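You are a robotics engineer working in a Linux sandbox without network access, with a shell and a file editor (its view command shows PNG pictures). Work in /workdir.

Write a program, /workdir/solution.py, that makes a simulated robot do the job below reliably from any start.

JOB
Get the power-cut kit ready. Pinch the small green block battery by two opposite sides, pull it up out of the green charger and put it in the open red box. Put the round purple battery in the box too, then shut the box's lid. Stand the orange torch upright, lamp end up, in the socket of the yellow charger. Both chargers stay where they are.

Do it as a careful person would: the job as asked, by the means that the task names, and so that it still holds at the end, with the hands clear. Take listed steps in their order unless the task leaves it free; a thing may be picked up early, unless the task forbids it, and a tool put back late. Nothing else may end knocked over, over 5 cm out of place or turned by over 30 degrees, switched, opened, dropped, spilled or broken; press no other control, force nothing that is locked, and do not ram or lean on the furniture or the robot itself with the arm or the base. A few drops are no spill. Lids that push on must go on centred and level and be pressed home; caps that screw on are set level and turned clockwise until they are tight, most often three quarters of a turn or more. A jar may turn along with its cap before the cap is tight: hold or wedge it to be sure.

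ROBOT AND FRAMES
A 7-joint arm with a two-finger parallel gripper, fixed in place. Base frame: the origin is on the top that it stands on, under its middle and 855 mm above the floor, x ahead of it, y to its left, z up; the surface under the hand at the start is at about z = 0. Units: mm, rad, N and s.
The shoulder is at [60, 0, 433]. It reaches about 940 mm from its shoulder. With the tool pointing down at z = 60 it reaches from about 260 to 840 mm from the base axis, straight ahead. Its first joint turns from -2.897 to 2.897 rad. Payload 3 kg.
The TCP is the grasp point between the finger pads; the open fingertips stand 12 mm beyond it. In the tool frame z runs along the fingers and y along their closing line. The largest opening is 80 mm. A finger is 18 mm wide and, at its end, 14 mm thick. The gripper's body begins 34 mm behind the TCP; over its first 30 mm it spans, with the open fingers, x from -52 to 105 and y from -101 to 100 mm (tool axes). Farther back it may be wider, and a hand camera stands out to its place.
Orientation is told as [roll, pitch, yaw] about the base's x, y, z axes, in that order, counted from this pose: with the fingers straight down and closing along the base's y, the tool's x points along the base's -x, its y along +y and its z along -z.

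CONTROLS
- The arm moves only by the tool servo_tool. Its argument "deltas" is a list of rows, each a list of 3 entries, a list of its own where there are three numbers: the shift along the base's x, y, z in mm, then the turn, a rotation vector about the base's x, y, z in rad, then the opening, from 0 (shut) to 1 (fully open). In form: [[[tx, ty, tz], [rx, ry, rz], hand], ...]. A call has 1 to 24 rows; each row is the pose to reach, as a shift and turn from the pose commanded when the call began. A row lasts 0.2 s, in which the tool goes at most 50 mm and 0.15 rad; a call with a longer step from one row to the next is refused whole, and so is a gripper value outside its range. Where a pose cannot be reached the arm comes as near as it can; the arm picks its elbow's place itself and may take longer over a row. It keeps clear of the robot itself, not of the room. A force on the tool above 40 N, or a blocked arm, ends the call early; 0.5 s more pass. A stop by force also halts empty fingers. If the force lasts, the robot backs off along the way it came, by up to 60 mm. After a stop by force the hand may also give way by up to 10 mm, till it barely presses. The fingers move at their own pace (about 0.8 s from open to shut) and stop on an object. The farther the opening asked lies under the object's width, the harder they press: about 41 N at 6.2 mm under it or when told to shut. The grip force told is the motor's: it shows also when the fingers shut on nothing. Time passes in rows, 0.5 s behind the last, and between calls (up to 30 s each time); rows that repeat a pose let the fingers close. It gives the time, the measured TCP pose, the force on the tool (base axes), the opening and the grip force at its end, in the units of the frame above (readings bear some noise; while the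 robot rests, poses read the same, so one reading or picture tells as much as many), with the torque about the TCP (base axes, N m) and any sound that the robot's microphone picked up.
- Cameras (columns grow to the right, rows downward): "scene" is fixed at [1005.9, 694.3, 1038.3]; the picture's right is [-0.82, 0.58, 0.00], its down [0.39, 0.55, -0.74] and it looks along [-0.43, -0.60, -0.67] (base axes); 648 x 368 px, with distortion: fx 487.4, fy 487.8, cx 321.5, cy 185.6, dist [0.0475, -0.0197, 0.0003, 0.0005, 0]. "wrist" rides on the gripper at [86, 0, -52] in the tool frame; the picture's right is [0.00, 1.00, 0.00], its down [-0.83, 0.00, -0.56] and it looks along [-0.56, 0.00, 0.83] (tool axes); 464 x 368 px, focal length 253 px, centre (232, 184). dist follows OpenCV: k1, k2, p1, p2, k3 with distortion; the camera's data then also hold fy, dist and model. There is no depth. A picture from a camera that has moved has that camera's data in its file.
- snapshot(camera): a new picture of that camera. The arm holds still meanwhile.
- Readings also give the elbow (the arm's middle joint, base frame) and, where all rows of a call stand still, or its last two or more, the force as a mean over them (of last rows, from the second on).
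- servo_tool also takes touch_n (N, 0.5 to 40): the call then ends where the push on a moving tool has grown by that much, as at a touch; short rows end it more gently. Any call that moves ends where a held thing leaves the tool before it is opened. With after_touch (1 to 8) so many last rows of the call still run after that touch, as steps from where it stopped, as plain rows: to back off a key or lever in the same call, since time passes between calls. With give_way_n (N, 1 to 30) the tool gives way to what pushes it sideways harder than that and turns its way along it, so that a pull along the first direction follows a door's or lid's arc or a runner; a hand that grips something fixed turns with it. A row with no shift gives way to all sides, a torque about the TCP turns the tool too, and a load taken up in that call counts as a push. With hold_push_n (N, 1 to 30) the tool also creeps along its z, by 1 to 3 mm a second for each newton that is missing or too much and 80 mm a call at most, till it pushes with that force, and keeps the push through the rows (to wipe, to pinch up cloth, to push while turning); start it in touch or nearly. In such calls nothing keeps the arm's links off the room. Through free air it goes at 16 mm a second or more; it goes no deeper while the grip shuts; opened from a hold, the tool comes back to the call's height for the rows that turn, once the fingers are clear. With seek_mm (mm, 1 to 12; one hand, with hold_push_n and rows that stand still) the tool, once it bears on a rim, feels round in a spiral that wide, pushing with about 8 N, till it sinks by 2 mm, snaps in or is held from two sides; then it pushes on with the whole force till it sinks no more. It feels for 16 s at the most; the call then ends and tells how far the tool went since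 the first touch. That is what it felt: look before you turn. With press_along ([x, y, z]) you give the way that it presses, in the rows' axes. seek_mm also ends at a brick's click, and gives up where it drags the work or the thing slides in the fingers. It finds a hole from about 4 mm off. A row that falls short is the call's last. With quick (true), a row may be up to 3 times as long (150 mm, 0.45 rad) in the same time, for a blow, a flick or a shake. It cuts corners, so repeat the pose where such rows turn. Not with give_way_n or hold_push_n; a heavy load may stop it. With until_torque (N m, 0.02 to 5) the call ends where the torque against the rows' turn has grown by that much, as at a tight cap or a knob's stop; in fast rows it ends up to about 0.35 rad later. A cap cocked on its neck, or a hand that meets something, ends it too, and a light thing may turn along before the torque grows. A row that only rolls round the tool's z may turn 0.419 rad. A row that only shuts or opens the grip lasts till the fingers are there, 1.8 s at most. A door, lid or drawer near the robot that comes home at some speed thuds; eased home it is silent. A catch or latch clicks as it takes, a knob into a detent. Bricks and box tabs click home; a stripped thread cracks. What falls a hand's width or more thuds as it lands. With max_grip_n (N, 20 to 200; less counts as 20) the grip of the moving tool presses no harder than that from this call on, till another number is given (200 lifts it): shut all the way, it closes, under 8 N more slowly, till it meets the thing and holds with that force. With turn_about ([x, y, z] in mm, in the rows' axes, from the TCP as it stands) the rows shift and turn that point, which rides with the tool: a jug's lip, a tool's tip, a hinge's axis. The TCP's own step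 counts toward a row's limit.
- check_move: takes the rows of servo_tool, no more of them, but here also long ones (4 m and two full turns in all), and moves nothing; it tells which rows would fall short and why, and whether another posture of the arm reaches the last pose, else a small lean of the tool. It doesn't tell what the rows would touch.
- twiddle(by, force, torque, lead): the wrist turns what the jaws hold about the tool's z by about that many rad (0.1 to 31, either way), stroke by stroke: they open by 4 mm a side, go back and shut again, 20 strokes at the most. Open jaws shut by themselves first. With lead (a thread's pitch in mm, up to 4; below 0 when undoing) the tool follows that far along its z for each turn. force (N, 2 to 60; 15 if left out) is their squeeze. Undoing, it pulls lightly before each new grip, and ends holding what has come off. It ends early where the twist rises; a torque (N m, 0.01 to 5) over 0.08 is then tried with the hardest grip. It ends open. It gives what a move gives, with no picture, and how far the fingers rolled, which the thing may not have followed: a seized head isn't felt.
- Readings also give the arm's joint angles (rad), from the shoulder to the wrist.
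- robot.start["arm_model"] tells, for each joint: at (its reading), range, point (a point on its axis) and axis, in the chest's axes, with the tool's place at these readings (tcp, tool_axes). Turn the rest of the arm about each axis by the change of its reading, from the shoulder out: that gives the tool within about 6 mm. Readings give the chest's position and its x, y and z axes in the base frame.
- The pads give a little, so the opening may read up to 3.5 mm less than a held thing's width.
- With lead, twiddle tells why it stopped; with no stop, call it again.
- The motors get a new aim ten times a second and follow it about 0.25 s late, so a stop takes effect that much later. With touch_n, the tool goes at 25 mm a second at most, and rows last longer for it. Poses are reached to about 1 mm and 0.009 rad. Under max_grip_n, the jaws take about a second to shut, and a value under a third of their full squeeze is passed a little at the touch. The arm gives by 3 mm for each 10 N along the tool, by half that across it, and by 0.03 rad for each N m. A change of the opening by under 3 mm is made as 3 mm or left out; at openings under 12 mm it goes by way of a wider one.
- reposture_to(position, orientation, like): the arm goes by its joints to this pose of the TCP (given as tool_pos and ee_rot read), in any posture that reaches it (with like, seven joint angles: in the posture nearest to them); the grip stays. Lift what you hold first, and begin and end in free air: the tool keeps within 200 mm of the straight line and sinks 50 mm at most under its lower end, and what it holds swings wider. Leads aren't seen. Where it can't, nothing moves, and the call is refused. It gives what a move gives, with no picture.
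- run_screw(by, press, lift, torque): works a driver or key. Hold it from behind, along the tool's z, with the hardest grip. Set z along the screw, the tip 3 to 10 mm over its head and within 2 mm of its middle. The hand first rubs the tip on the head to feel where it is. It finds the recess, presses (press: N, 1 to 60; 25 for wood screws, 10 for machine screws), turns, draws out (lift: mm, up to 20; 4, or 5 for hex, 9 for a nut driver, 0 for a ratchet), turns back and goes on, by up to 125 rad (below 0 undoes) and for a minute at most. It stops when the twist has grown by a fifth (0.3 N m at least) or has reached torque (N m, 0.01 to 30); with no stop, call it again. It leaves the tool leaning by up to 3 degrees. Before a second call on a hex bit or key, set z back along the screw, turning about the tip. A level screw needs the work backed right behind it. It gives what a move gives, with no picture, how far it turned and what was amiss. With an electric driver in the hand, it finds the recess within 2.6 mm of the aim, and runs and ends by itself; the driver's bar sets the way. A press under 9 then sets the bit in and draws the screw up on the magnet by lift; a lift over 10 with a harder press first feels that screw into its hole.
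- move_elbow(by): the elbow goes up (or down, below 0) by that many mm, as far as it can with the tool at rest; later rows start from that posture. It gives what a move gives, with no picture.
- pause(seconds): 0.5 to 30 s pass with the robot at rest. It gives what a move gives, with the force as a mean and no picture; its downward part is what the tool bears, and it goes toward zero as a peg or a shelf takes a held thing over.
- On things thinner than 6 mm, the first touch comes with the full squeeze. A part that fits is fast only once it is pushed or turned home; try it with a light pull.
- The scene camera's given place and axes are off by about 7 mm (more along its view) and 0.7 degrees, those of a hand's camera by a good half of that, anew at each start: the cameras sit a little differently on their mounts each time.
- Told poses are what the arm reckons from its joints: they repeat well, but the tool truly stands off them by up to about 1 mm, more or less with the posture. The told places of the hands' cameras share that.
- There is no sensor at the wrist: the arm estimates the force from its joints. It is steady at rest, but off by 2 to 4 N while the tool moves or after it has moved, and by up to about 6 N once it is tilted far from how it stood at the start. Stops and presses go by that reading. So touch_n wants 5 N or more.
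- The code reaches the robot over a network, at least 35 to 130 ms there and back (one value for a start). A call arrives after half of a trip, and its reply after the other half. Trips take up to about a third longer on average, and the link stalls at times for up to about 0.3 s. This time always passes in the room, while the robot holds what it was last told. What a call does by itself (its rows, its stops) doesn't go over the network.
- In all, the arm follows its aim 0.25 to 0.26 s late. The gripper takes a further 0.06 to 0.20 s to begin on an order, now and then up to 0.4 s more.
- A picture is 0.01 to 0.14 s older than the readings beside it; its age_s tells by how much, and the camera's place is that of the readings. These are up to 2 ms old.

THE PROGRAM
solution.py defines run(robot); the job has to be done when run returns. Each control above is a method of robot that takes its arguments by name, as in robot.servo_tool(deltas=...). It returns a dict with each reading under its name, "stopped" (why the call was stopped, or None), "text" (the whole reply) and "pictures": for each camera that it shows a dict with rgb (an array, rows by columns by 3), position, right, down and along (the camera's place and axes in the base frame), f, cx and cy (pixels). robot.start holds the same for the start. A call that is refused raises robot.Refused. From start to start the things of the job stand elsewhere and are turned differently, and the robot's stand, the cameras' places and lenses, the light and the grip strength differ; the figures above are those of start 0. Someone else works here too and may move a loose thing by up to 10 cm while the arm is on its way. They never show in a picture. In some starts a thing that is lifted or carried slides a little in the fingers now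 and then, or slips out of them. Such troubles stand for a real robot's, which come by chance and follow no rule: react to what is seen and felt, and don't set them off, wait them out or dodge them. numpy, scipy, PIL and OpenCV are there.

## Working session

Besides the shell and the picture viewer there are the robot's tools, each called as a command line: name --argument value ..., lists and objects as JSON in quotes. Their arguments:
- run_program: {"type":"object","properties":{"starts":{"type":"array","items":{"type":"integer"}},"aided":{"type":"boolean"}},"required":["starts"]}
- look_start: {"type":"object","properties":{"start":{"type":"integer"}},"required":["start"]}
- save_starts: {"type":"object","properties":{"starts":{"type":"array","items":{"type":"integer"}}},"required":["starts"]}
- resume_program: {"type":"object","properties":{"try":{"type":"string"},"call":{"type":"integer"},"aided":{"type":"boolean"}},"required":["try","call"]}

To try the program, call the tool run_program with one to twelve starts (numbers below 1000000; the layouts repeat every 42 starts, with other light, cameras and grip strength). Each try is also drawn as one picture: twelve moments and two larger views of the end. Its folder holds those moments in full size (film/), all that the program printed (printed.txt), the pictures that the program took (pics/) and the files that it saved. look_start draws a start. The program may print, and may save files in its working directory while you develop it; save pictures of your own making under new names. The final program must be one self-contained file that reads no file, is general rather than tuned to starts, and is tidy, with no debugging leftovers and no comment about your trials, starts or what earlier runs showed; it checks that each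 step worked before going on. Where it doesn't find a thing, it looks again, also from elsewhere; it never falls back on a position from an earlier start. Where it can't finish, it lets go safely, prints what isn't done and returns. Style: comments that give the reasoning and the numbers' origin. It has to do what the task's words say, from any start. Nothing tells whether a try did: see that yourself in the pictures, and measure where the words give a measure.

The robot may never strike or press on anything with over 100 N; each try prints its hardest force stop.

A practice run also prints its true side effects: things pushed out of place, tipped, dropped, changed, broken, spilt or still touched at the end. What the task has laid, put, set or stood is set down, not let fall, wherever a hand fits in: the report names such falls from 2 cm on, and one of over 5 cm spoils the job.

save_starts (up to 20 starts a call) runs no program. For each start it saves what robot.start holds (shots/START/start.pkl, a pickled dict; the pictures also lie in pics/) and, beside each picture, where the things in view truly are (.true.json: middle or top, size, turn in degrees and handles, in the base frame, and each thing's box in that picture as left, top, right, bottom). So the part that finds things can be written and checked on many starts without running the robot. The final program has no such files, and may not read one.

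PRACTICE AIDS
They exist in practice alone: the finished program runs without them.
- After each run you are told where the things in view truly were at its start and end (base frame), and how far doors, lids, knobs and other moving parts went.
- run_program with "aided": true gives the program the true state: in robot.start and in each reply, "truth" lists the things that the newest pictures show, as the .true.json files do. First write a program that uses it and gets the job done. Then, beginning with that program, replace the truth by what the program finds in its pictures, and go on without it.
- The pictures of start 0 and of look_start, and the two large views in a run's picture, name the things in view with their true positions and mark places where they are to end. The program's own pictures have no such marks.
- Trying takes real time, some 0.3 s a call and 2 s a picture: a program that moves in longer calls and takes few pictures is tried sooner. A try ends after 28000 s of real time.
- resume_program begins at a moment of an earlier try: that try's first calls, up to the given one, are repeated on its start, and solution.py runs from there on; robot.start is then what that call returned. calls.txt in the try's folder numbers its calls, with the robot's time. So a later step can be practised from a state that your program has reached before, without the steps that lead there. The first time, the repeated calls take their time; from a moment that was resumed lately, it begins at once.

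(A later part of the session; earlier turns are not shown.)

```bash
cd /workdir; cat src/p3_arm.py
```

```text
# --------------------------------------------------------------------------------------- arm

# From each joint to the next, the last to the TCP, as robot.start["arm_model"] gives them with all
# joints at zero. The joints turn about z and y by turns.
LINKS = np.array([(60, 0, 433), (0, 0, 0), (0, 0, 0), (82.5, 0, 316), (-82.5, 0, 384), (0, 0, 0),
                  (-88, 0, 0), (0, 0, 207)])
# The joints' ranges less 0.1 rad. The elbow also stays 0.3 rad short of its full stretch at 0.47.
JOINTS_LOW = np.array([-2.76, -1.62, -2.76, 0.77, -2.76, -0.47, -3.54])
JOINTS_HIGH = np.array([2.76, 1.62, 2.76, 2.94, 2.76, 3.02, 1.97])
CAMERA = np.array([86.0, 0.0, -52.0])  # in the tool's frame
CAMERA_TILT = 0.594                    # the pitch at which the camera looks straight down
COMFORT = 25.0                         # room beyond a solid's margin that is kept where it can be


def beads(link, first, last, count):
    """Balls (link, x, y, z, radius) in a row."""
    return [(link, *ball) for ball in np.linspace(first, last, count)]


# Balls that enclose the arm, fitted to its outline in the scene camera. Link 7 is the hand.
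ARM_BALLS = np.array(
    beads(2, (0, 0, 150, 64), (0, 0, 250, 64), 3) + beads(3, (0, -55, 0, 60), (0, 55, 0, 60), 4)
    + beads(3, (-60, 0, 60, 62), (-82, 0, 160, 60), 3)
    + beads(4, (0, 20, -200, 57), (0, 80, -130, 42), 3)
    + beads(4, (0, 85, -100, 40), (0, 85, -40, 47), 3) + beads(4, (0, 0, 0, 55), (0, 78, 0, 57), 3)
    + beads(5, (-44, 0, 0, 52), (-88, 0, 0, 50), 2)
    + beads(5, (-88, 0, -38, 50), (-88, 0, 66, 47), 5)
    + beads(7, (0, 0, -122, 46), (0, -62, -126, 31), 3)
    + beads(7, (0, 45, -116, 20), (0, 80, -104, 24), 2)
    + beads(7, (0, -76, -80, 28), (0, 73, -80, 28), 7)
    + beads(7, (0, -83, -54, 20), (0, 81, -54, 20), 10)
    + beads(7, (-41, -9, -53, 14), (-41, 9, -53, 14), 2) + [(7, -33, 0, -78, 26)]
    + beads(7, (92, 0, -60, 23), (40, 0, -105, 19), 3))
# The same for a finger (x, y, z, radius), with y from its pad's face.
FINGER_BALLS = np.array([(0, 7, 3, 10), (0, 9, -10, 12), (0, 12, -24, 14)], float)
FINGER_SIDE = [(0, -12), (0, 11), (15, 11), (30, -45), (10, -45)]  # its corners (y, z)
GLOBE = lathe((0.5, -0.87), (1, 0), (0.5, 0.87))


def tool_axes(poses):
    return (turn(2, poses[..., 5]) @ turn(1, poses[..., 4]) @ turn(0, poses[..., 3])) * [-1, 1, -1]


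def pose_at(position, roll, pitch, yaw):
    """A pose, with the yaw taken within the span that the last joint allows at this bearing."""
    middle = np.arctan2(position[1], position[0] - LINKS[0, 0]) + PI / 4
    return np.array([*position, roll, pitch, middle + wrap(yaw - middle)])


def shifted(pose, shift):
    return pose + np.append(shift, [0, 0, 0])


def effort(change):
    """The length of a move, with a turn counted as on a lever of 300 mm."""
    return np.maximum(np.linalg.norm(change[..., :3], axis=-1),
                      300 * np.linalg.norm(change[..., 3:], axis=-1))


def link_frames(joints):
    """Origins and axes of the seven links and the tool, for an array of postures."""
    origins, frames = [], []
    origin, axes = 0.0, np.broadcast_to(np.eye(3), joints.shape[:-1] + (3, 3))
    for k, link in enumerate(LINKS):
        origin = origin + axes @ link
        if k < 7:
            axes = axes @ turn(2 - k % 2, joints[..., k])
        origins.append(origin)
        frames.append(axes)
    return np.stack(origins, -2), np.stack(frames, -3)


def ball_centres(balls, joints):
    origins, axes = link_frames(joints)
    links = balls[:, 0].astype(int)
    return origins[..., links, :] + (axes[..., links, :, :] @ balls[:, 1:4, None])[..., 0]


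def reach(joints, poses, rounds=2):
    """Postures near the given ones with the tool at the poses, and whether it gets there.
    The controller moves the joints as little as it can, and so does this."""
    wanted = tool_axes(poses)
    for _ in range(rounds):
        origins, axes = link_frames(joints)
        spins = np.stack([axes[..., k, :, 2 - k % 2] for k in range(7)], -2)
        levers = np.cross(spins, origins[..., 7:, :] - origins[..., :7, :]) / 300
        slopes = np.concatenate([levers, spins], -1)
        miss = np.concatenate([(poses[..., :3] - origins[..., 7, :]) / 300,
                               np.cross(axes[..., 7, :, :], wanted, axis=-2).sum(-1) / 2], -1)
        weights = np.linalg.solve(slopes.swapaxes(-1, -2) @ slopes + 1e-4 * np.eye(6),
                                  miss[..., None])
        joints = joints + np.clip((slopes @ weights)[..., 0], -0.4, 0.4)
    return joints, np.abs(miss).max(-1) < 0.03


def trace(joints, paths, step):
    """The postures that the arm passes on paths of straight legs, and which paths it can keep to."""
    joints = np.broadcast_to(joints, (len(paths), 7))
    postures, kept = [joints], np.ones(len(paths), bool)
    for start, end in zip(paths.swapaxes(0, 1), paths.swapaxes(0, 1)[1:]):
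        for poses in np.linspace(start, end, int(effort(end - start).max() / step) + 2)[1:]:
            joints, reached = reach(joints, poses)
            postures.append(joints)
            kept &= reached
    return np.stack(postures, 1), kept


def swivels(joints, poses):
    """Each posture, then four to either side of it with the elbow swung round and the tool still."""
    family = [reach(joints, poses, 4)[0]]
    for side in (-1, 1):
        joints, nudge = family[0], side * np.array([1.0, 0, -1, 0, 0, 0, 0])
        for _ in range(4):
            nudge = 0.35 * nudge / (np.linalg.norm(nudge, axis=-1, keepdims=True) + 1e-9)
            family.append(reach(joints + nudge, poses, 3)[0])
            joints, nudge = family[-1], family[-1] - joints
    return np.stack(family, 1)


def gaps(solid, centres, radii):
    """How much more than its margin each ball keeps from a solid."""
    beyond = np.abs((centres - solid.centre) @ solid.axes) - solid.half

    def corner(a, b):
        return np.hypot(np.maximum(a, 0), np.maximum(b, 0)) + np.minimum(np.maximum(a, b), 0)

    return (corner(corner(beyond[..., 0], beyond[..., 1]) - solid.radius, beyond[..., 2])
            - radii - solid.margin)


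class Setback(Exception):
    """Something did not go as planned, and the step has to take stock and go on from there.
    It uses up that many of the step's attempts."""

    def __init__(self, what, attempts=1):
        super().__init__(what)
        self.attempts = attempts


class NoWay(Setback):
    """The arm cannot get there as things stand. `planners` are those that found no way."""

    def __init__(self, planners):
        super().__init__("the arm finds no free way")
        self.planners = planners

    def strain_among(self, solids):
        """The least strain of any of the ways, if the obstacles were these."""
        return min(planner.way_strain(*planner.traced, solids).min() for planner in self.planners)


class Load:
    """A thing in the hand: the grip it was taken with and, in the tool's frame, its axes, its
    origin and the direction `up` that is to be vertical when it is set down."""

    def __init__(self, name, thing, pose, grip):
        self.name, self.stance, self.shape, self.grip = name, thing.stance, thing.shape, grip
        axes = tool_axes(pose)
        self.axes, self.origin = axes.T @ thing.axes, (thing.origin - pose[:3]) @ axes
        self.origin[1] = 0  # the fingers centre it
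        self.up, self.taken = UP @ axes, (self.axes, self.origin)
        self.taken_lying = thing.stance is TORCH_DOWN
        self.letting_go = grip.opening if name == "torch" else grip.width + 10
        self.sunk = 0.0  # in the fingers, as far as it has been seen

    def sag(self):
        """How much lower it may come to hang unseen."""
        return max(self.grip.play - self.sunk, 0)

    def thing(self, pose):
        axes = tool_axes(pose)
        return Thing(Stance("held", self.shape, 0, axes @ self.axes, pose[:3] + axes @ self.origin),
                     0, 0, 0)

    def foot(self, pose):
        """The point under the load's middle, at the level of its lowest point."""
        thing = self.thing(pose)
        points = np.vstack(thing.parts() + thing.covers())
        middle = thing.origin if self.stance is TORCH_UP else points.mean(0)
        return np.append(middle[:2], points[:, 2].min())

    def resting_pose(self, spot, yaw, lean=0.0):
        """The tool's pose at which the load rests on a spot, level or with that much more pitch."""
        x, y, z = self.up * [-1, 1, -1]
        pose = np.array([0, 0, 0, np.arctan2(y, z), np.arctan2(-x, np.hypot(y, z)) + lean, yaw])
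        return pose_at(spot - self.foot(pose), *pose[3:])

    def balls(self):
        """Balls round it in the tool's frame, the last where its foot would be if it sank."""
        balls = [(*(self.origin + z * self.axes[:, 2]), radius) for z, radius in self.shape.balls]
        lowest = min(balls, key=lambda ball: self.up @ ball[:3])
        return balls + [(*(lowest[:3] - max(self.sag() - 6, 0) * self.up), lowest[3])]

    def measure(self, view, pose):
        """Fits where the torch hangs in the fingers. The batteries, dark in the hand's shade, show
        too little for that, and so does a torch that points away from the camera."""
        down = -UP @ tool_axes(pose)
        if self.stance is not TORCH_UP or down @ self.up > -0.9:
            return
        shifts = np.array([down, np.cross([0, 1, 0], down), [0, 1, 0]])

        def hold(values):
            swing = turn(1, values[3]) @ turn(0, values[4])
            self.axes = swing @ self.taken[0]
            self.origin = swing @ self.taken[1] + values[:3] @ shifts
            return self.thing(pose)

        def misfit(values):  # the last value takes up a blur or shade that widens the outline
            thing = hold(values)
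            return 0.3 * (view.misfit(edge, thing.parts(), thing.covers()) - values[5])

        # First roughly: where it covers most of its own colour and least of any other.
        votes = 2 * view.masks[self.shape.colour].astype(int) - 1
        guesses = [np.array([sunk, 0, 0, swing, 0, 0]) for sunk in range(0, 39, 3)
                   for swing in np.arange(-4, 5) * 0.1]
        best = max(guesses, key=lambda values: votes[view.silhouette(hold(values)) > 0].sum()
                   - 10 * values[0] - 300 * abs(values[3]))
        silhouette = view.silhouette(hold(best))
        blobs = [blob for blob in view.blobs(self.shape.colour) if overlap(blob, silhouette)[1] > 0.5]
        if blobs:
            edge = view.outline(blobs[0])
            best = settle(misfit, best, [5, 1, 0.7, 0.1, 0.015, 0.7], (3, 2, 1, 0.6, 0.4, 0.3, 0.3))
        hold(best)
        self.sunk, self.up = best[0], self.axes[:, 2]


class Arm:
    """The robot's state as last read, and the moves that change it."""

    def __init__(self, robot):
        self.robot, self.pose, self.load, self.dropped = robot, np.zeros(6), None, None
        self.read(robot.start)
        self.opening = FULL_OPENING

    def read(self, reply):
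        angles = self.pose[3:] + wrap(np.array(reply["ee_rot"]) - self.pose[3:])
        self.pose = np.append(reply["tool_pos"], angles)
        self.joints = np.array(reply["joint angles"], float)
        self.width, self.force = reply["gripper_width"], np.array(reply["wrist_force"], float)
        self.reply = reply

    def outline(self, whole):
        """Convex parts that enclose the two fingers, or the whole arm."""
        if whole:
            return [centre + radius * GLOBE for centre, radius
                    in zip(ball_centres(ARM_BALLS, self.joints), ARM_BALLS[:, 4])]
        finger = np.array([(x, y + self.width / 2, z) for x in (-9, 9) for y, z in FINGER_SIDE])
        return [finger * [1, side, 1] @ tool_axes(self.pose).T + self.pose[:3] for side in (-1, 1)]

    def call(self, control, **arguments):
        """Makes a move. Tells whether it ended at a touch that was asked for."""
        try:
            self.read(control(**arguments))
        except self.robot.Refused as refusal:
            raise Setback(f"a move was refused: {refusal}") from None
        stop = self.reply["stopped"] or ""
        if self.load and ("left the tool" in stop or self.width < self.load.grip.width / 2):
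            self.dropped, self.load = self.load, None
            raise Setback(f"the {self.dropped.name} has slipped out of the fingers")
        # A catch that snaps through may take the force past the robot's own limit at one stroke.
        touched = "touch_n" in arguments and "the force on the tool" in stop
        if stop and not touched:
            raise Setback(stop)
        return touched

    def send(self, poses, **guards):
        turns = Rotation.from_matrix(tool_axes(poses) @ tool_axes(self.pose).T).as_rotvec()
        rows = [[(pose[:3] - self.pose[:3]).tolist(), by.tolist(), self.opening / FULL_OPENING]
                for pose, by in zip(poses, turns)]
        return self.call(self.robot.servo_tool, deltas=rows, **guards)

    def reposture(self, posture, pose):
        """Straight in the joints to a posture, in which the tool has that pose."""
        self.call(self.robot.reposture_to, position=pose[:3].tolist(),
                  orientation=wrap(pose[3:]).tolist(), like=posture.tolist())
        self.pose[3:] = pose[3:] + wrap(self.pose[3:] - pose[3:])

    def go(self, target, stride=None, **guards):
        """Straight to a pose by `stride` mm a row, easing in and out; slower with a load, so that
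        it falls nearly straight if it slips. Tells whether it ended at a touch."""
        stride = stride or (18 if self.load else 36)
        for left in range(int(effort(target - self.pose) / stride / 21) + 1, 0, -1):
            change = (target - self.pose) / left
            count = min(int(effort(change) / stride) + 3, 24)
            speeds = np.minimum(np.minimum(np.arange(count), np.arange(count)[::-1]) + 1, 3)
            if self.send(self.pose + np.outer(np.cumsum(speeds) / speeds.sum(), change), **guards):
                return True
        return False

    def feel(self, target, force=7.0):
        """Slowly toward a pose until something is touched. The force reading wanders by up to 4 N,
        so 7 N is about the least that tells a touch."""
        return self.go(target, 4, touch_n=force)

    def set_fingers(self, opening):
        self.opening = float(np.clip(opening, 0, FULL_OPENING))
        if self.opening:
            self.load = None
        self.send(np.array([self.pose] * 2))


class Planner:
    """Chooses among ways to do something, and finds a free route to where that way begins.

    A way is a short path of poses that is laid out to fit the hand to its `target`. On it the
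    fingers and the load may touch the solids named in `touching`, and the hand may use up `daring`
    of the margin round the low, light things that come to no harm if it brushes them."""

    def __init__(self, arm, solids, ways, costs, opening, target=None, touching=(), daring=0.0):
        self.arm, self.solids, self.ways, self.costs = arm, solids, np.array(ways), np.array(costs)
        self.opening, self.target, self.touching, self.daring = opening, target, touching, daring
        loose = [(7, x, side * (opening / 2 + y), z, radius)
                 for side in (-1, 1) for x, y, z, radius in FINGER_BALLS]
        loose += [(7, *ball) for ball in arm.load.balls()] if arm.load else []
        self.balls = np.vstack([ARM_BALLS, loose])
        self.random, self.traced = np.random.default_rng(0), None

    def room(self, postures, working, solids):
        """For each named obstacle nearby, its least gap to the arm in each posture."""
        centres, present = (ball_centres(self.balls, joints) for joints in (postures, self.arm.joints))
        low, high = centres.min((0, 1)), centres.max((0, 1))
        sweep = self.balls[:, 4] + np.linalg.norm(high - low, axis=1) / 2
        least = {}
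        for solid in solids:
            near = gaps(solid, (low + high) / 2, sweep) < COMFORT
            if working and solid.name in self.touching:
                near[len(ARM_BALLS):] = False
            if working and solid.name == self.target:
                near &= self.balls[:, 0] < 7
            if near.any():
                gap = gaps(solid, centres[..., near, :], self.balls[near, 4])
                if solid.name in ("box", "lid", "green", "yellow", "block", "cell"):
                    gap += self.daring * (self.balls[near, 0] == 7)
                if not working:  # what is already too close only must not come closer still
                    gap += np.maximum(2 - gaps(solid, present[near], self.balls[near, 4]), 0)
                least[solid.name] = np.minimum(least.get(solid.name, np.inf), gap.min(-1))
        return least

    def strain(self, postures, kept, working, solids=None):
        """For each row of postures a cost for tight places and for joints near their limits, which
        is infinite where the arm cannot go."""
        def squeeze(share):
            tight = np.maximum(1 - share, 0) ** 2
            return np.where(share.min(1) >= 0, tight.max(1) + tight.mean(1), np.inf)

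        leeway = np.minimum(postures - np.minimum(JOINTS_LOW, self.arm.joints - 0.02),
                            np.maximum(JOINTS_HIGH, self.arm.joints + 0.02) - postures).min(-1)
        costs = np.where(kept, squeeze(leeway / 0.3), np.inf)
        able = np.isfinite(costs)
        if able.any():
            for name, gap in self.room(postures[able], working, solids or self.solids).items():
                costs[able] += squeeze(gap / COMFORT) * (0.5 if name in ("table", "box") else 2)
        return costs

    def way_strain(self, postures, kept, solids=None):
        """The same for ways, which have to begin clear of everything."""
        clear = np.isfinite(self.strain(postures[:, :1], kept, False, solids))
        return self.strain(postures, clear, True, solids)

    def routes(self, start, goal, spread):
        """Paths of three legs to a goal: straight, level until just short of it, up and over, and
        by random detours."""
        routes = [[start, start, goal, goal], [start, goal, goal, goal]]
        back = np.append((start - goal)[:2], 0)
        back /= np.linalg.norm(back) + 1
        for short in (60, 75, 90, 110):
            level = (short + 25) * back + (start[2] - goal[2]) * UP
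            routes.append([start, shifted(goal, level), shifted(goal, short * back), goal])
        for lift in (0, 25, 50, 90, 140, 200):
            level = max(start[2], goal[2]) + lift
            first, last = (shifted(pose, (level - pose[2]) * UP) for pose in (start, goal))
            routes += [[start, first, last, goal], [start, first, goal, goal],
                       [start, start, last, goal], [start, last, goal, goal]]
        while len(routes) < 80:
            vias = []
            for share, twist in np.sort(self.random.uniform(-0.4, 1.4, (2, 2)).clip(0, 1), 0):
                via = start + (goal - start) * np.repeat([share, twist], 3)
                offset = spread * self.random.normal(size=3)
                via[:3] += offset[0], offset[1], abs(offset[2]) * self.random.choice([-0.4, 0.3, 1])
                vias.append(via)
            routes.append([start, *vias, goal])
        return np.array(routes)

    def route(self, start, joints, way, posture, spread):
        """The best free route to a way, as poses (6 numbers) to go to and postures (7) to swivel
        to, and the posture at its end; or None. If a posture is wanted there, the rest of the route
        is traced backward from it, and the elbow swivels after the first leg to join the two."""
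        routes = self.routes(start, way[0], spread)
        head, kept = trace(joints, routes[:, :2], 24)
        if posture is None:
            tail, rest_kept = trace(head[:, -1], routes[:, 1:], 24)
            bridge = head[:, :0]
        else:
            tail, rest_kept = trace(posture, routes[:, :0:-1], 24)
            tail = tail[:, ::-1]
            bridge, joined = reach(np.linspace(head[:, -1], tail[:, 0], 9, axis=1)[:, 1:],
                                   routes[:, 1:2], 4)
            kept &= joined.all(1) & (np.abs(np.diff(bridge, axis=1)).max((1, 2)) < 0.4)
        cost = self.strain(np.concatenate([head, bridge, tail], 1), kept & rest_kept, False)
        cost += self.strain(*trace(tail[:, -1], np.tile(way, (len(routes), 1, 1)), 12), True)
        legs = effort(np.diff(routes, axis=1))
        cost += (legs + 40 * (legs > 0)).sum(1) / 500
        if self.arm.load:
            # A load goes by a short and low route, in case it slips: the torch stays on its foot
            # after a fall of 40 mm, but hardly after one of 60.
            heights = (np.linspace(routes[:, :-1, 2], routes[:, 1:, 2], 5)
                       + self.arm.load.foot(start)[2] - start[2])
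            cost += (legs * (30 + np.maximum(heights - 40, 0).mean(0))).sum(1) / 3000
        best = cost.argmin()
        if np.isinf(cost[best]):
            return None
        # A swivel goes straight in the joints, so the tool stays in place only over short steps.
        steps, last = [routes[best, 1]] if legs[best, 0] else [], head[best, -1]
        for k, posture in enumerate(bridge[best]):
            if k == 7 or np.abs(bridge[best, k + 1] - last).max() > 0.5:
                steps.append(posture)
                last = posture
        return steps + list(routes[best, 2:][legs[best, 1:] > 0]), tail[best, -1]

    def choose(self, start, joints, ways, costs, spreads):
        """The best way that the arm can get to from a pose and follow, as its cost, its index, the
        route there and the posture at the route's end; or None."""
        straight = np.stack([np.tile(start, (len(ways), 1)), ways[:, 0]], 1)
        postures = swivels(trace(joints, straight, 40)[0][:, -1], ways[:, 0])
        ways = np.concatenate([ways[:, :1], ways], 1)
        traced = trace(postures.reshape(-1, 7), ways.repeat(9, 0), 15)
        self.traced = self.traced or traced
        costs = (self.way_strain(*traced).reshape(-1, 9) + ([0] + 2 * [0.3, 0.4, 0.5, 0.6])
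                 + (costs + effort(ways[:, 0] - start) / 1000)[:, None])
        # Where one way has no route, those with the hand turned alike seldom have one.
        order, ranks = [], costs.min(1)
        while len(order) < 6 and np.isfinite(ranks.min()):
            order.append(ranks.argmin())
            ranks[np.abs(ways[:, 0, 3:] - ways[order[-1], 0, 3:]).max(1) < 0.3] += 2
            ranks[order[-1]] = np.inf
        for spread, k in itertools.product(spreads, order):
            for swivel in np.argsort(costs[k])[:2]:
                found = np.isfinite(costs[k, swivel]) and self.route(
                    start, joints, ways[k], postures[k, swivel] if swivel else None, spread)
                if found:
                    return costs[k, swivel], k, *found
        return None

    def plan(self):
        """The best way's cost, its index and the route there, or None. If there is a free way but
        no direct route, the arm goes by way of a roomy place higher up."""
        arm = self.arm
        direct = self.choose(arm.pose, arm.joints, self.ways, self.costs, (60, 130))
        if direct:
            return direct[:3]
        for _ in range(4 if np.isfinite(self.way_strain(*self.traced).min()) else 0):
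            hubs = shifted(arm.pose, [0, 0, 110]) + self.random.normal(size=(40, 1, 6)) * [
                90, 90, 50, 0, 0.2, 0.8]
            first = self.choose(arm.pose, arm.joints, hubs, np.zeros(len(hubs)), (60,))
            second = first and self.choose(hubs[first[1], 0], first[3], self.ways, self.costs, (90,))
            if second:
                return second[0] + 2, second[1], first[2] + second[2]
        return None
```

```bash
cd /workdir; cat src/p4_world.py
```

```text
# ------------------------------------------------------------------------------------- world

CHARGERS = ("green", "yellow")


class World:
    """What is known of the things, the room and the cameras, from all pictures so far."""

    def __init__(self, robot):
        self.robot, self.things, self.room = robot, {}, None
        self.watched = ["box", "yellow", "green", "torch", "cell"]
        self.mounts = {"wrist": np.zeros(6), "scene": np.zeros(6)}
        # Until they are calibrated: a few times the mounts' stated errors, as they tell at the table.
        self.doubts = {"wrist": 10.0, "scene": 28.0}
        self.sightings = []  # (view, charger's name, outline, lamps) in the hand's camera
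        self.landmarks = {}  # a thing's pixel in the scene camera, and its place by the hand's
        self.former = {}     # a thing's old place, while only one picture shows it elsewhere
        self.surveyed = False

    def solids(self, **instead):
        """All obstacles. Things that are named are put elsewhere or, with None, left out."""
        things = [*{**self.things, **instead}.values(), self.room]
        things += [self.former.get(name) for name in self.things if name not in instead]
        return STAND + [solid for thing in things if thing for solid in thing.solids()]

    def in_box(self, place):
        box = self.things.get("box")
        return bool(box) and (np.abs(local([*place[:2], 0], box.x, box.y, box.yaw)[:2])
                              < [105, 69]).all()

    def on_table(self, points, slack):
        places = local(points, self.room.x, self.room.y, self.room.yaw)[..., :2]
        return (places > TABLE_LOW - slack).all() and (places < TABLE_HIGH + slack).all()

    def floor_at(self, name, place):
        """The level that a thing at this place rests on."""
        socket = self.things.get({"torch": "yellow", "block": "green"}.get(name))
        if socket and np.linalg.norm(socket.place[:2] - place) < 20:
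            return SOCKET_FLOOR
        return BOX_FLOOR if name != "box" and self.in_box(place) else 0.0

    def possible(self, name, thing):
        """Things lie within reach and on the table, and chargers face the room, where the box is."""
        if not 230 < np.hypot(thing.x - LINKS[0, 0], thing.y) < 1020:
            return False
        if thing.stance is BOX_DOWN and name in self.things:  # shut, it looks alike both ways round
            if np.cos(thing.yaw - self.things[name].yaw) < 0:
                return False
        if name in CHARGERS and "box" in self.things:
            _, before, _ = local(self.things["box"].place, thing.x, thing.y, thing.yaw)
            if before < 0:
                return False
        return not self.surveyed or self.on_table(thing.place, 40)

    def set_slot(self, loaded):
        """Green on green, the block is seen as a part of its charger as long as it is in it."""
        green = self.things["green"]
        place = green.x, green.y, green.yaw
        self.things["green"] = Thing(GREEN_LOADED if loaded else GREEN_EMPTY, *place,
                                     doubt=green.doubt)
        self.watched = [name for name in self.watched if name not in ("green", "block")]
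        self.watched.append("green" if loaded else "block")
        if loaded:
            self.things["block"] = Thing(BLOCK_UP, *place, SOCKET_FLOOR, min(green.doubt, 5))

    def take(self, camera, reply=None):
        reply = reply or self.robot.snapshot(camera=camera)
        return View(reply["pictures"][camera], self.mounts[camera], self.doubts[camera])

    def search(self, view, name, known):
        without = self.things["green"].parts() if name == "block" else ()
        thing = find(view, STANCES[name], known, lambda thing: self.possible(name, thing),
                     lambda place: self.floor_at(name, place), without)
        return thing or (self.peek(view, name, known) if name in ("block", "cell") else None)

    def peek(self, view, name, known):
        """In the box's shade a battery may be black but for its top. Then it is enough that its
        colour shows to the hand's camera through the box's opening."""
        box, stance = self.things.get("box"), STANCES[name][0]
        if not box or box.stance is BOX_DOWN or box.doubt > 12 or view.mount is self.mounts["scene"]:
            return None
        patch = view.masks[stance.shape.colour] & view.paint([box.at(slab(97, -61, 61, 20, (43, 0)))])
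        spot = view.on_level(np.argwhere(patch).mean(0)[::-1], 35) if patch.sum() > 25 else None
        if spot is None:
            return None
        if known and known.doubt < LOST and np.linalg.norm((spot - known.place)[:2]) < 25:
            return known
        return Thing(stance, *spot[:2], box.yaw, BOX_FLOOR, 12)

    def update(self, view, held=None):
        """Takes in what a picture shows, and returns those things as it shows them."""
        seen = {}
        for name in self.watched:
            if name == held:
                continue
            known = self.things.get(name)
            thing = self.search(view, name, known)
            if thing is None:
                if known and self.surveyed and view.belies(known):
                    self.things[name] = known.lost()
                continue
            seen[name] = thing
            shift = np.linalg.norm(thing.place - known.place) if known else 0.0
            moved = known and (thing.stance is not known.stance or shift > thing.doubt + known.doubt)
            self.former.pop(name, None)
            if moved and known.doubt < LOST and not view.belies(known):
                self.former[name] = known
            if moved and shift > 25:  # more than a camera's error would account for
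                self.sightings = [old for old in self.sightings if old[1] != name]
            if not known or moved or thing.doubt < known.doubt + 1:
                self.things[name] = thing
        if not self.surveyed:
            if view.mount is self.mounts["wrist"]:
                self.calibrate_wrist(view, seen)
            self.place_room()
        elif view.mount is self.mounts["scene"]:
            self.calibrate_scene(view, seen)
        if self.surveyed and "green" in self.watched:
            self.set_slot(True)
        return seen

    def place_room(self):
        """The room goes with the chargers; the line between the two gives the better yaw."""
        green, yellow = (self.things.get(name) for name in CHARGERS)
        if green and yellow and abs(np.linalg.norm(yellow.place - green.place)
                                    - CHARGER_SPACING) < 20 + green.doubt + yellow.doubt:
            yaw = np.arctan2(yellow.y - green.y, yellow.x - green.x)
            self.room = Thing(ROOM, green.x, green.y, yaw, doubt=min(green.doubt, 35))
        elif green or yellow:
            best = min(filter(None, (green, yellow)), key=lambda charger: charger.doubt)
            corner = best.at([0 if best is green else -CHARGER_SPACING, 0, 0])
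            self.room = Thing(ROOM, *corner[:2], best.yaw, doubt=min(best.doubt, 35) + 20)

    def calibrate_wrist(self, view, seen):
        """Fits the hand's camera's mount and the chargers' places to all clear sightings of them.
        Seen from several sides, only the true mount makes the sightings agree."""
        count = len(self.sightings)
        for name in CHARGERS:
            if name in seen and seen[name].doubt < view.doubt + 3:
                silhouette = view.silhouette(seen[name])
                blob = max(view.blobs(name), key=lambda blob: overlap(blob, silhouette)[1])
                self.sightings.append((view, name, view.outline(blob, 50),
                                       view.lamps(name, seen[name])))
        if len(self.sightings) == count:
            return
        names = sorted({name for _, name, _, _ in self.sightings})

        def chargers(values):
            return {name: Thing(self.things[name].stance, *place)
                    for name, place in zip(names, values[6:].reshape(-1, 3))}

        def misfit(values):
            self.mounts["wrist"][:], things, off = values[:6], chargers(values), []
            for view, name, edge, lamps in self.sightings:
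                off.append(0.5 * view.distance(edge, things[name].parts()))
                if lamps is not None:
                    off.append(2 * (view.project(things[name].at(LAMPS[name])) - lamps).ravel())
            return np.concatenate(off)

        places = [(self.things[name].x, self.things[name].y, self.things[name].yaw) for name in names]
        values = settle(misfit, np.append(np.zeros(6), places),
                        [1.5, 1.5, 2.5] + [0.008] * 3 + [20, 20, 0.3] * len(names), (12, 6, 3, 1.5, 1, 0.6))
        self.mounts["wrist"][:] = values[:6]
        # The more the camera's bearings differ, the less of the mount's error is left.
        bearings = np.array([view.told_axes[:, 0] for view, _, _, _ in self.sightings])
        self.doubts["wrist"] = float(np.clip(10 - 12 * np.linalg.norm(bearings.std(0)), 1.5, 10))
        for name, thing in chargers(values).items():
            thing.doubt = self.doubts["wrist"] + 0.5
            self.things[name] = thing

    def calibrate_scene(self, view, seen):
        """Fits the scene camera's mount to the places that the hand's camera has found."""
        fresh = {name: (view.project(thing.at(20 * UP)), self.things[name].at(20 * UP))
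                 for name, thing in seen.items() if name not in self.landmarks
                 and thing.doubt < view.doubt + 6 and self.things[name].doubt < 6}
        if not fresh:
            return
        self.landmarks.update(fresh)
        pixels, points = map(np.array, zip(*self.landmarks.values()))

        def misfit(values):
            view.mount[:] = values
            return (view.project(points) - pixels).ravel()

        view.mount[:] = settle(misfit, np.zeros(6), [7, 7, 12] + [0.012] * 3)
        self.doubts["scene"] = max(8.0, 22.0 - 5 * len(points))
```

```bash
cd /workdir; head -300 src/p5_job.py
```

```text
# --------------------------------------------------------------------------------------- job

BOX_SHIFT = 40.0   # how far the box may be drawn aside; 50 would count as out of place
RETREAT = 68 * UP  # takes the fingertips from the box's floor past its rim and the standing block


def grip_way(thing, grip, yaw, roll, pitch, along):
    """The poses before a thing, at it, and with it lifted; a torch that is taken by the head as it
    lies is then swung upright about its foot. The fingers go deep, but their tips (12 past the TCP,
    18 wide) stay 3 over what it rests in, and the palm (34 behind the TCP) stays 5 off its top."""
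    ground = SOCKET_RIM if thing.floor == SOCKET_FLOOR else thing.floor
    top, cos, sin = thing.floor + grip.top, np.cos(pitch), abs(np.sin(pitch))
    jut = (grip.reach - along * np.sign(pitch)) * sin
    tips = 12 * cos + 9 * sin + (grip.opening / 2 + 14) * abs(np.sin(roll))
    z = max(top - grip.depth, ground + tips + 3, top - (29 - jut) / cos)
    at = pose_at([*thing.at(along * heading(yaw))[:2], z], roll, pitch, thing.yaw + yaw)
    standoff = (top - z) * cos + jut + 28
    lift = (50 if thing.floor else 34) * UP  # clear of the box or charger, or just of the table
    way = [shifted(at, -standoff * tool_axes(at)[:, 2]), at, shifted(at, lift)]
    for angle in np.linspace(0, TORCH_TILT, 4)[1:] if grip is RIGHTING else ():
        swing = turn(2, thing.yaw) @ turn(1, -angle) @ turn(2, -thing.yaw)
        way.append(np.append(thing.origin + swing @ (at[:3] - thing.origin) + lift,
                             at[3:] - [0, angle, 0]))
    return way


def lid_way(box, along, yaw, pitch):
    """Poses in which the shut fingers' tips come in behind the lid, `along` from its middle, and
    follow its arc, 118 from the hinge. Along any other line the lid would drag the light box."""
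    # Fingers that lean over the lid have to keep farther back, and higher for the palm's sake.
    lean = abs(pitch * np.sin(yaw))
    extent = 9 * abs(np.sin(yaw)) + 14 * abs(np.cos(yaw)) + 25 * lean
    spot = [along, -118 - 25 * lean, LID_TOP]
    tips = np.array([box.at(HINGE + turn(0, -angle) @ spot + [0, extent, 0])
                     for angle in np.radians([111, 100, 88, 76, 64, 52, 40, 28, 16])])
    first = pose_at(tips[0], 0, pitch, box.yaw + yaw)
    fingers = tool_axes(first)[:, 2]
    return [shifted(first, -60 * fingers)] + [shifted(first, tip - tips[0] - 12 * fingers)
                                              for tip in tips]


def drag_way(box, side, yaw):
    """Poses in which the fingers, 50 open, dip into the box 12 short of the wall that lies toward
    `side` (a unit vector in the box's frame), and draw the box along by that wall."""
    # Where their middle is as they touch it, with their edges or with the back of one.
    wall = np.abs(side) @ [101, 65, 0] - (9 if yaw in ALONG else 25 + 17)
    yaw += box.yaw + np.arctan2(side[1], side[0])
    return [pose_at(box.at(out * side + z * UP), 0, 0, yaw)
            for out, z in ((wall - 12, 75), (wall - 12, 34), (wall + BOX_SHIFT, 34))]


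class Job:
    def __init__(self, robot):
        self.robot, self.arm, self.world = robot, Arm(robot), World(robot)
        self.box_drawn, self.regrips, self.daring = np.zeros(3), 0, 0.0
        self.fallen = {}  # the heights that things have slipped from and not been set down since
        self.observe(robot.start)

    # Looking and getting about

    def observe(self, reply=None):
        """Looks with both cameras, also at the load. Returns what the hand's camera shows."""
        world, arm, load = self.world, self.arm, self.arm.load
        for camera in ("scene", "wrist"):
            view = world.take(camera, reply)
            view.hide(arm.outline(whole=camera == "scene"))
            if load:
                if camera == "wrist":
                    load.measure(view, arm.pose)
                view.hide(load.thing(arm.pose).parts() + load.thing(arm.pose).covers())
            seen = world.update(view, load and load.name)
        return seen

    def planner(self, ways, costs, opening=None, **allowed):
        opening = self.arm.width if opening is None else opening
        return Planner(self.arm, self.world.solids(), ways, costs, opening,
                       daring=self.daring, **allowed)

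    def travel(self, *planners):
        """Goes to where the planners' best way begins. Returns the planner's and the way's index.
        Empty fingers are first set to the planner's opening."""
        arm = self.arm
        if not arm.load and abs(arm.joints[4]) > PI / 2 and arm.joints[5] < 0.1:
            self.unwind()
        plans = [(plan, k) for k, plan in enumerate(map(Planner.plan, planners)) if plan]
        if not plans:
            raise NoWay(planners)
        (_, chosen, route), k = min(plans, key=lambda entry: entry[0][0])
        if not arm.load and abs(planners[k].opening - arm.width) > 2:
            arm.set_fingers(planners[k].opening)
        for step in route:
            if len(step) == 7:
                arm.reposture(step, arm.pose)
            else:
                arm.go(step)
        return k, chosen

    def unwind(self):
        """Near the base the wrist may come to bend backward, and no straight move of the tool leads
        out of that. So the arm goes by its joints to its usual posture, a little higher up."""
        arm = self.arm
        poses = np.array([pose_at(arm.pose[:3] + offset, 0, 0, yaw) for yaw in ALL_ROUND[::2]
                          for offset in itertools.product((0, 60, 120), (-60, 0, 60), (60, 120, 200))])
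        bearings = np.arctan2(poses[:, 1], poses[:, 0] - LINKS[0, 0])
        usual = np.tile([0, 0.2, 0, 2.3, 0, 0.6, 0], (len(poses), 1))
        usual[:, 0], usual[:, 6] = bearings, bearings - poses[:, 5]
        postures, reached = reach(usual, poses, 10)
        lines = np.linspace(arm.joints, postures, 30, axis=1)
        # The robot itself bounds how far the tool may stray from the straight line on the way.
        strays = link_frames(lines)[0][..., 7, :] - np.linspace(arm.pose, poses, 30, axis=1)[..., :3]
        kept = reached & (np.linalg.norm(strays, axis=-1).max(1) < 120) & (strays[..., 2].min(1) > -40)
        costs = (self.planner(poses, []).strain(lines, kept, False)
                 + np.abs(postures - arm.joints).sum(1) / 10)
        if np.isfinite(costs.min()):
            arm.reposture(postures[costs.argmin()], poses[costs.argmin()])

    def look_at(self, point, distance, yaws=ALL_ROUND[::2], name=None, slant=0.0):
        """Looks at a point from about that far, at that slant from above as far as the room
        allows. Returns what the hand's camera shows there."""
        blocking = [solid for solid in self.world.solids(**{name: None} if name else {})
                    if solid.name != "table"]
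        ways, costs = [], []
        for yaw, pitch, far, aside in itertools.product(yaws, (-0.1, 0.25, CAMERA_TILT, 0.9),
                                                        (1, 1.25), (0, -0.3, 0.3)):
            axes = tool_axes(np.array([0, 0, 0, 0, pitch, yaw]))
            sight = axes @ [-np.sin(CAMERA_TILT), aside, np.cos(CAMERA_TILT)]
            sight *= far * distance / np.linalg.norm(sight)
            ways.append([pose_at(point - sight - axes @ CAMERA, 0, pitch, yaw)])
            ray = point - np.outer(np.linspace(0.2, 1, 17), sight)
            hidden = any(gaps(solid, ray, 10).min() < 0 for solid in blocking)
            costs.append(3 * hidden + far + 3 * abs(np.cos(slant) + sight[2] / (far * distance)))
        try:
            self.travel(self.planner(ways, costs))
        except NoWay:
            return {}
        return self.observe()

    def locate(self, name, afresh=False):
        """Looks at a thing where it is thought to be, again from another side, and failing that
        all over the table."""
        world, arm = self.world, self.arm
        sought = "green" if name == "block" and "green" in world.watched else name
        spots = [(0, 100), (220, 100), (220, 280), (0, 280), (-200, 200), (-180, 0), (100, -90)]
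        for number, spot in enumerate([None, None] + spots):
            if spot:
                self.look_at(world.room.at([*spot, 0]), 330)
            thing = world.things.get(sought)
            if thing and not (spot and thing.doubt == LOST):
                distance = {"box": 330, "torch": 270}.get(name, 230) + 0.7 * thing.doubt
                yaws = arm.pose[5] + ALL_ROUND[4:21:2] if number or afresh else ALL_ROUND[::2]
                # From straight above, what stands on end shows nothing but its end.
                slant = 0.6 * (number % 2 if thing.stance.turns else 1)
                middle = np.vstack(thing.parts() + thing.covers()).mean(0)
                if sought in self.look_at(middle, distance, yaws, sought, slant):
                    return world.things[name]
                if number:
                    world.things[sought] = thing.lost()
        if sought == "block":  # nowhere else, so it has stayed in its charger or dropped back in
            world.set_slot(True)
            return self.locate(name)
        raise Setback(f"the {name} is nowhere to be seen", attempts=7)

    def survey(self):
        """Finds the room, and calibrates both cameras on the chargers."""
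        world, arm = self.world, self.arm
        # Without a charger the room is unknown, but the air above the box is free.
        for yaw in (0, 0.7, -0.7, 1.4, -1.4):
            if world.room:
                break
            box = world.things.get("box")
            spot = box.place if box else 420 * heading(np.arctan2(arm.pose[1], arm.pose[0]))
            arm.go(pose_at([*spot[:2], 340], 0, 0.2 * bool(yaw), yaw))
            self.observe()
        if not world.room:
            raise Setback("neither charger is to be seen")
        for side, name in ((0, "green"), (-PI / 2, "green"), (-PI / 2, "yellow"), (0, "yellow"),
                           (PI / 2, "yellow"), (PI / 2, "green")):
            self.look_at(world.room.at([CHARGER_SPACING * (name == "yellow"), 15, 20]), 240,
                         world.room.yaw + side + np.array([0, -0.3, 0.3]), name)
        for name in CHARGERS:
            if all(sighting[1] != name for sighting in world.sightings):
                self.locate(name)
        world.surveyed = True
        world.set_slot(True)

    def take_stock(self, needed):
        """Before each attempt at a step: frees the hand unless it holds what the step needs, and
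        looks for whatever has been lost sight of."""
        world, arm = self.world, self.arm
        if arm.dropped:
            load, arm.dropped = arm.dropped, None
            foot = load.foot(arm.pose)
            self.fallen[load.name] = load.thing(arm.pose).origin[2]
            world.things[load.name] = Thing(load.stance, *foot[:2], 0).lost()
            if load.name == "block" and world.floor_at("block", foot[:2]) == SOCKET_FLOOR:
                world.set_slot(True)
            self.observe()

        def missing():
            return [name for name in world.watched if not (arm.load and arm.load.name == name)
                    and (name not in world.things or world.things[name].doubt > 14)]

        if arm.load and (arm.load.name != needed or any(
                world.things[name].doubt == LOST for name in missing())):
            self.set_aside()
        for name in world.watched:
            if not arm.load and name in missing():
                self.locate(name)

    # Taking and putting

    def pick(self, name):
        """Pinches a thing and lifts it."""
        world, arm = self.world, self.arm
        planned = world.things[name]
        touching = ["green" if planned.floor == SOCKET_FLOOR else "table"]
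        planners = [self.planner([grip_way(planned, grip, *option) for option in grip.options],
                                 grip.costs, grip.opening - self.daring, target=name,
                                 touching=touching) for grip in planned.stance.grips]
        k, chosen = self.travel(*planners)
        # A last look from close by, since the thing may have been moved meanwhile.
        self.observe()
        thing, grip, opening = world.things[name], planned.stance.grips[k], planners[k].opening
        vague = thing.doubt > world.doubts["wrist"] + 6.5
        if vague:
            self.locate(name)
        if (vague or thing.stance is not planned.stance
                or np.linalg.norm(thing.place - planned.place) > 8
                or abs(wrap(thing.yaw - planned.yaw)) > 0.15):
            raise Setback(f"the {name} lies elsewhere than planned")
        way = np.array(grip_way(thing, grip, *grip.options[chosen]))
        way[:, 5] = arm.pose[5] + wrap(way[0, 5] - arm.pose[5])
        above, at, lifted, *righting = way
        arm.go(above)
        if arm.feel(at, 9) and arm.pose[2] > at[2] + 4:
            arm.go(above)
            self.locate(name)
            raise Setback(f"the fingers met something on the way down to the {name}")
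        arm.set_fingers(0)
        if "green" in world.watched and name == "block":
            world.set_slot(False)
        # The pads give, so the opening may read up to 3.5 mm less than the width.
        if not -5 < arm.width - grip.width < 3:
            arm.set_fingers(opening)
            arm.go(above)
            world.things[name] = thing.lost()
            raise Setback(f"the fingers did not close on the {name}")
        del world.things[name]
        arm.load, rise, at = Load(name, thing, arm.pose, grip), lifted[2] - at[2], arm.pose
        if righting:
            arm.load.stance, arm.load.up = TORCH_UP, arm.load.axes[:, 2]
        for pose in [shifted(at, rise * UP)] + righting:
            arm.go(pose, 10)
        self.observe()
        if thing.stance is TORCH_DOWN:
            self.set_aside()
            raise Setback("the torch lay on its side and has to be taken anew")
        # What has slid hangs by its very top and swings easily, so it is put back and taken anew.
        if arm.load.sunk > 10 and self.regrips < 10:
            self.regrips += 1
            self.lower(at, rise)
            arm.set_fingers(opening)
            world.things[name] = thing
            arm.go(shifted(arm.pose, rise * UP), 14)
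            raise Setback(f"the {name} has slid in the fingers")

    def hold_over(self, spots, costs, height, yaws, touching=("table",)):
        """Takes the load over the best of the spots, to that height even if it sinks on the way.
        Looks how it sits in the fingers by then, and returns the pose at which it would rest."""
        arm, load = self.arm, self.arm.load
        # A battery settles by itself if it is set down askew by up to 0.25 rad.
        level = load.resting_pose(spots[0], 0)[4]
        leans = {0.0, 0.0 if load.name == "torch" else float(np.clip(0.25 - level, -0.25, 0.25))}
        options = list(itertools.product(spots, yaws, leans))
        rests = [load.resting_pose(*option) for option in options]
        _, chosen = self.travel(self.planner(
            [[shifted(rest, (height + load.sag()) * UP), rest, shifted(rest, RETREAT)]
             for rest in rests],
            np.repeat(costs, len(yaws) * len(leans)) + [5 * abs(lean) for _, _, lean in options],
            load.letting_go, touching=touching))
        self.observe()
        rest = load.resting_pose(*options[chosen])
        rest[5] = arm.pose[5] + wrap(rest[5] - arm.pose[5])
        return rest

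    def lower(self, rest, slack):
        """Lowers the load toward the pose `rest` until it bears on something. Tells whether that
        is within `slack` above that pose. An early touch is felt for again, as it may be noise."""
        arm = self.arm
        arm.go(np.concatenate([rest[:2], arm.pose[2:3], rest[3:]]))
        while True:
            before = arm.pose[2]
            if not arm.feel(shifted(rest, -10 * UP)) or arm.pose[2] < rest[2] + 2:
                return True
            if before - arm.pose[2] < 2:
                return arm.pose[2] < rest[2] + slack

    def release(self, floor):
```

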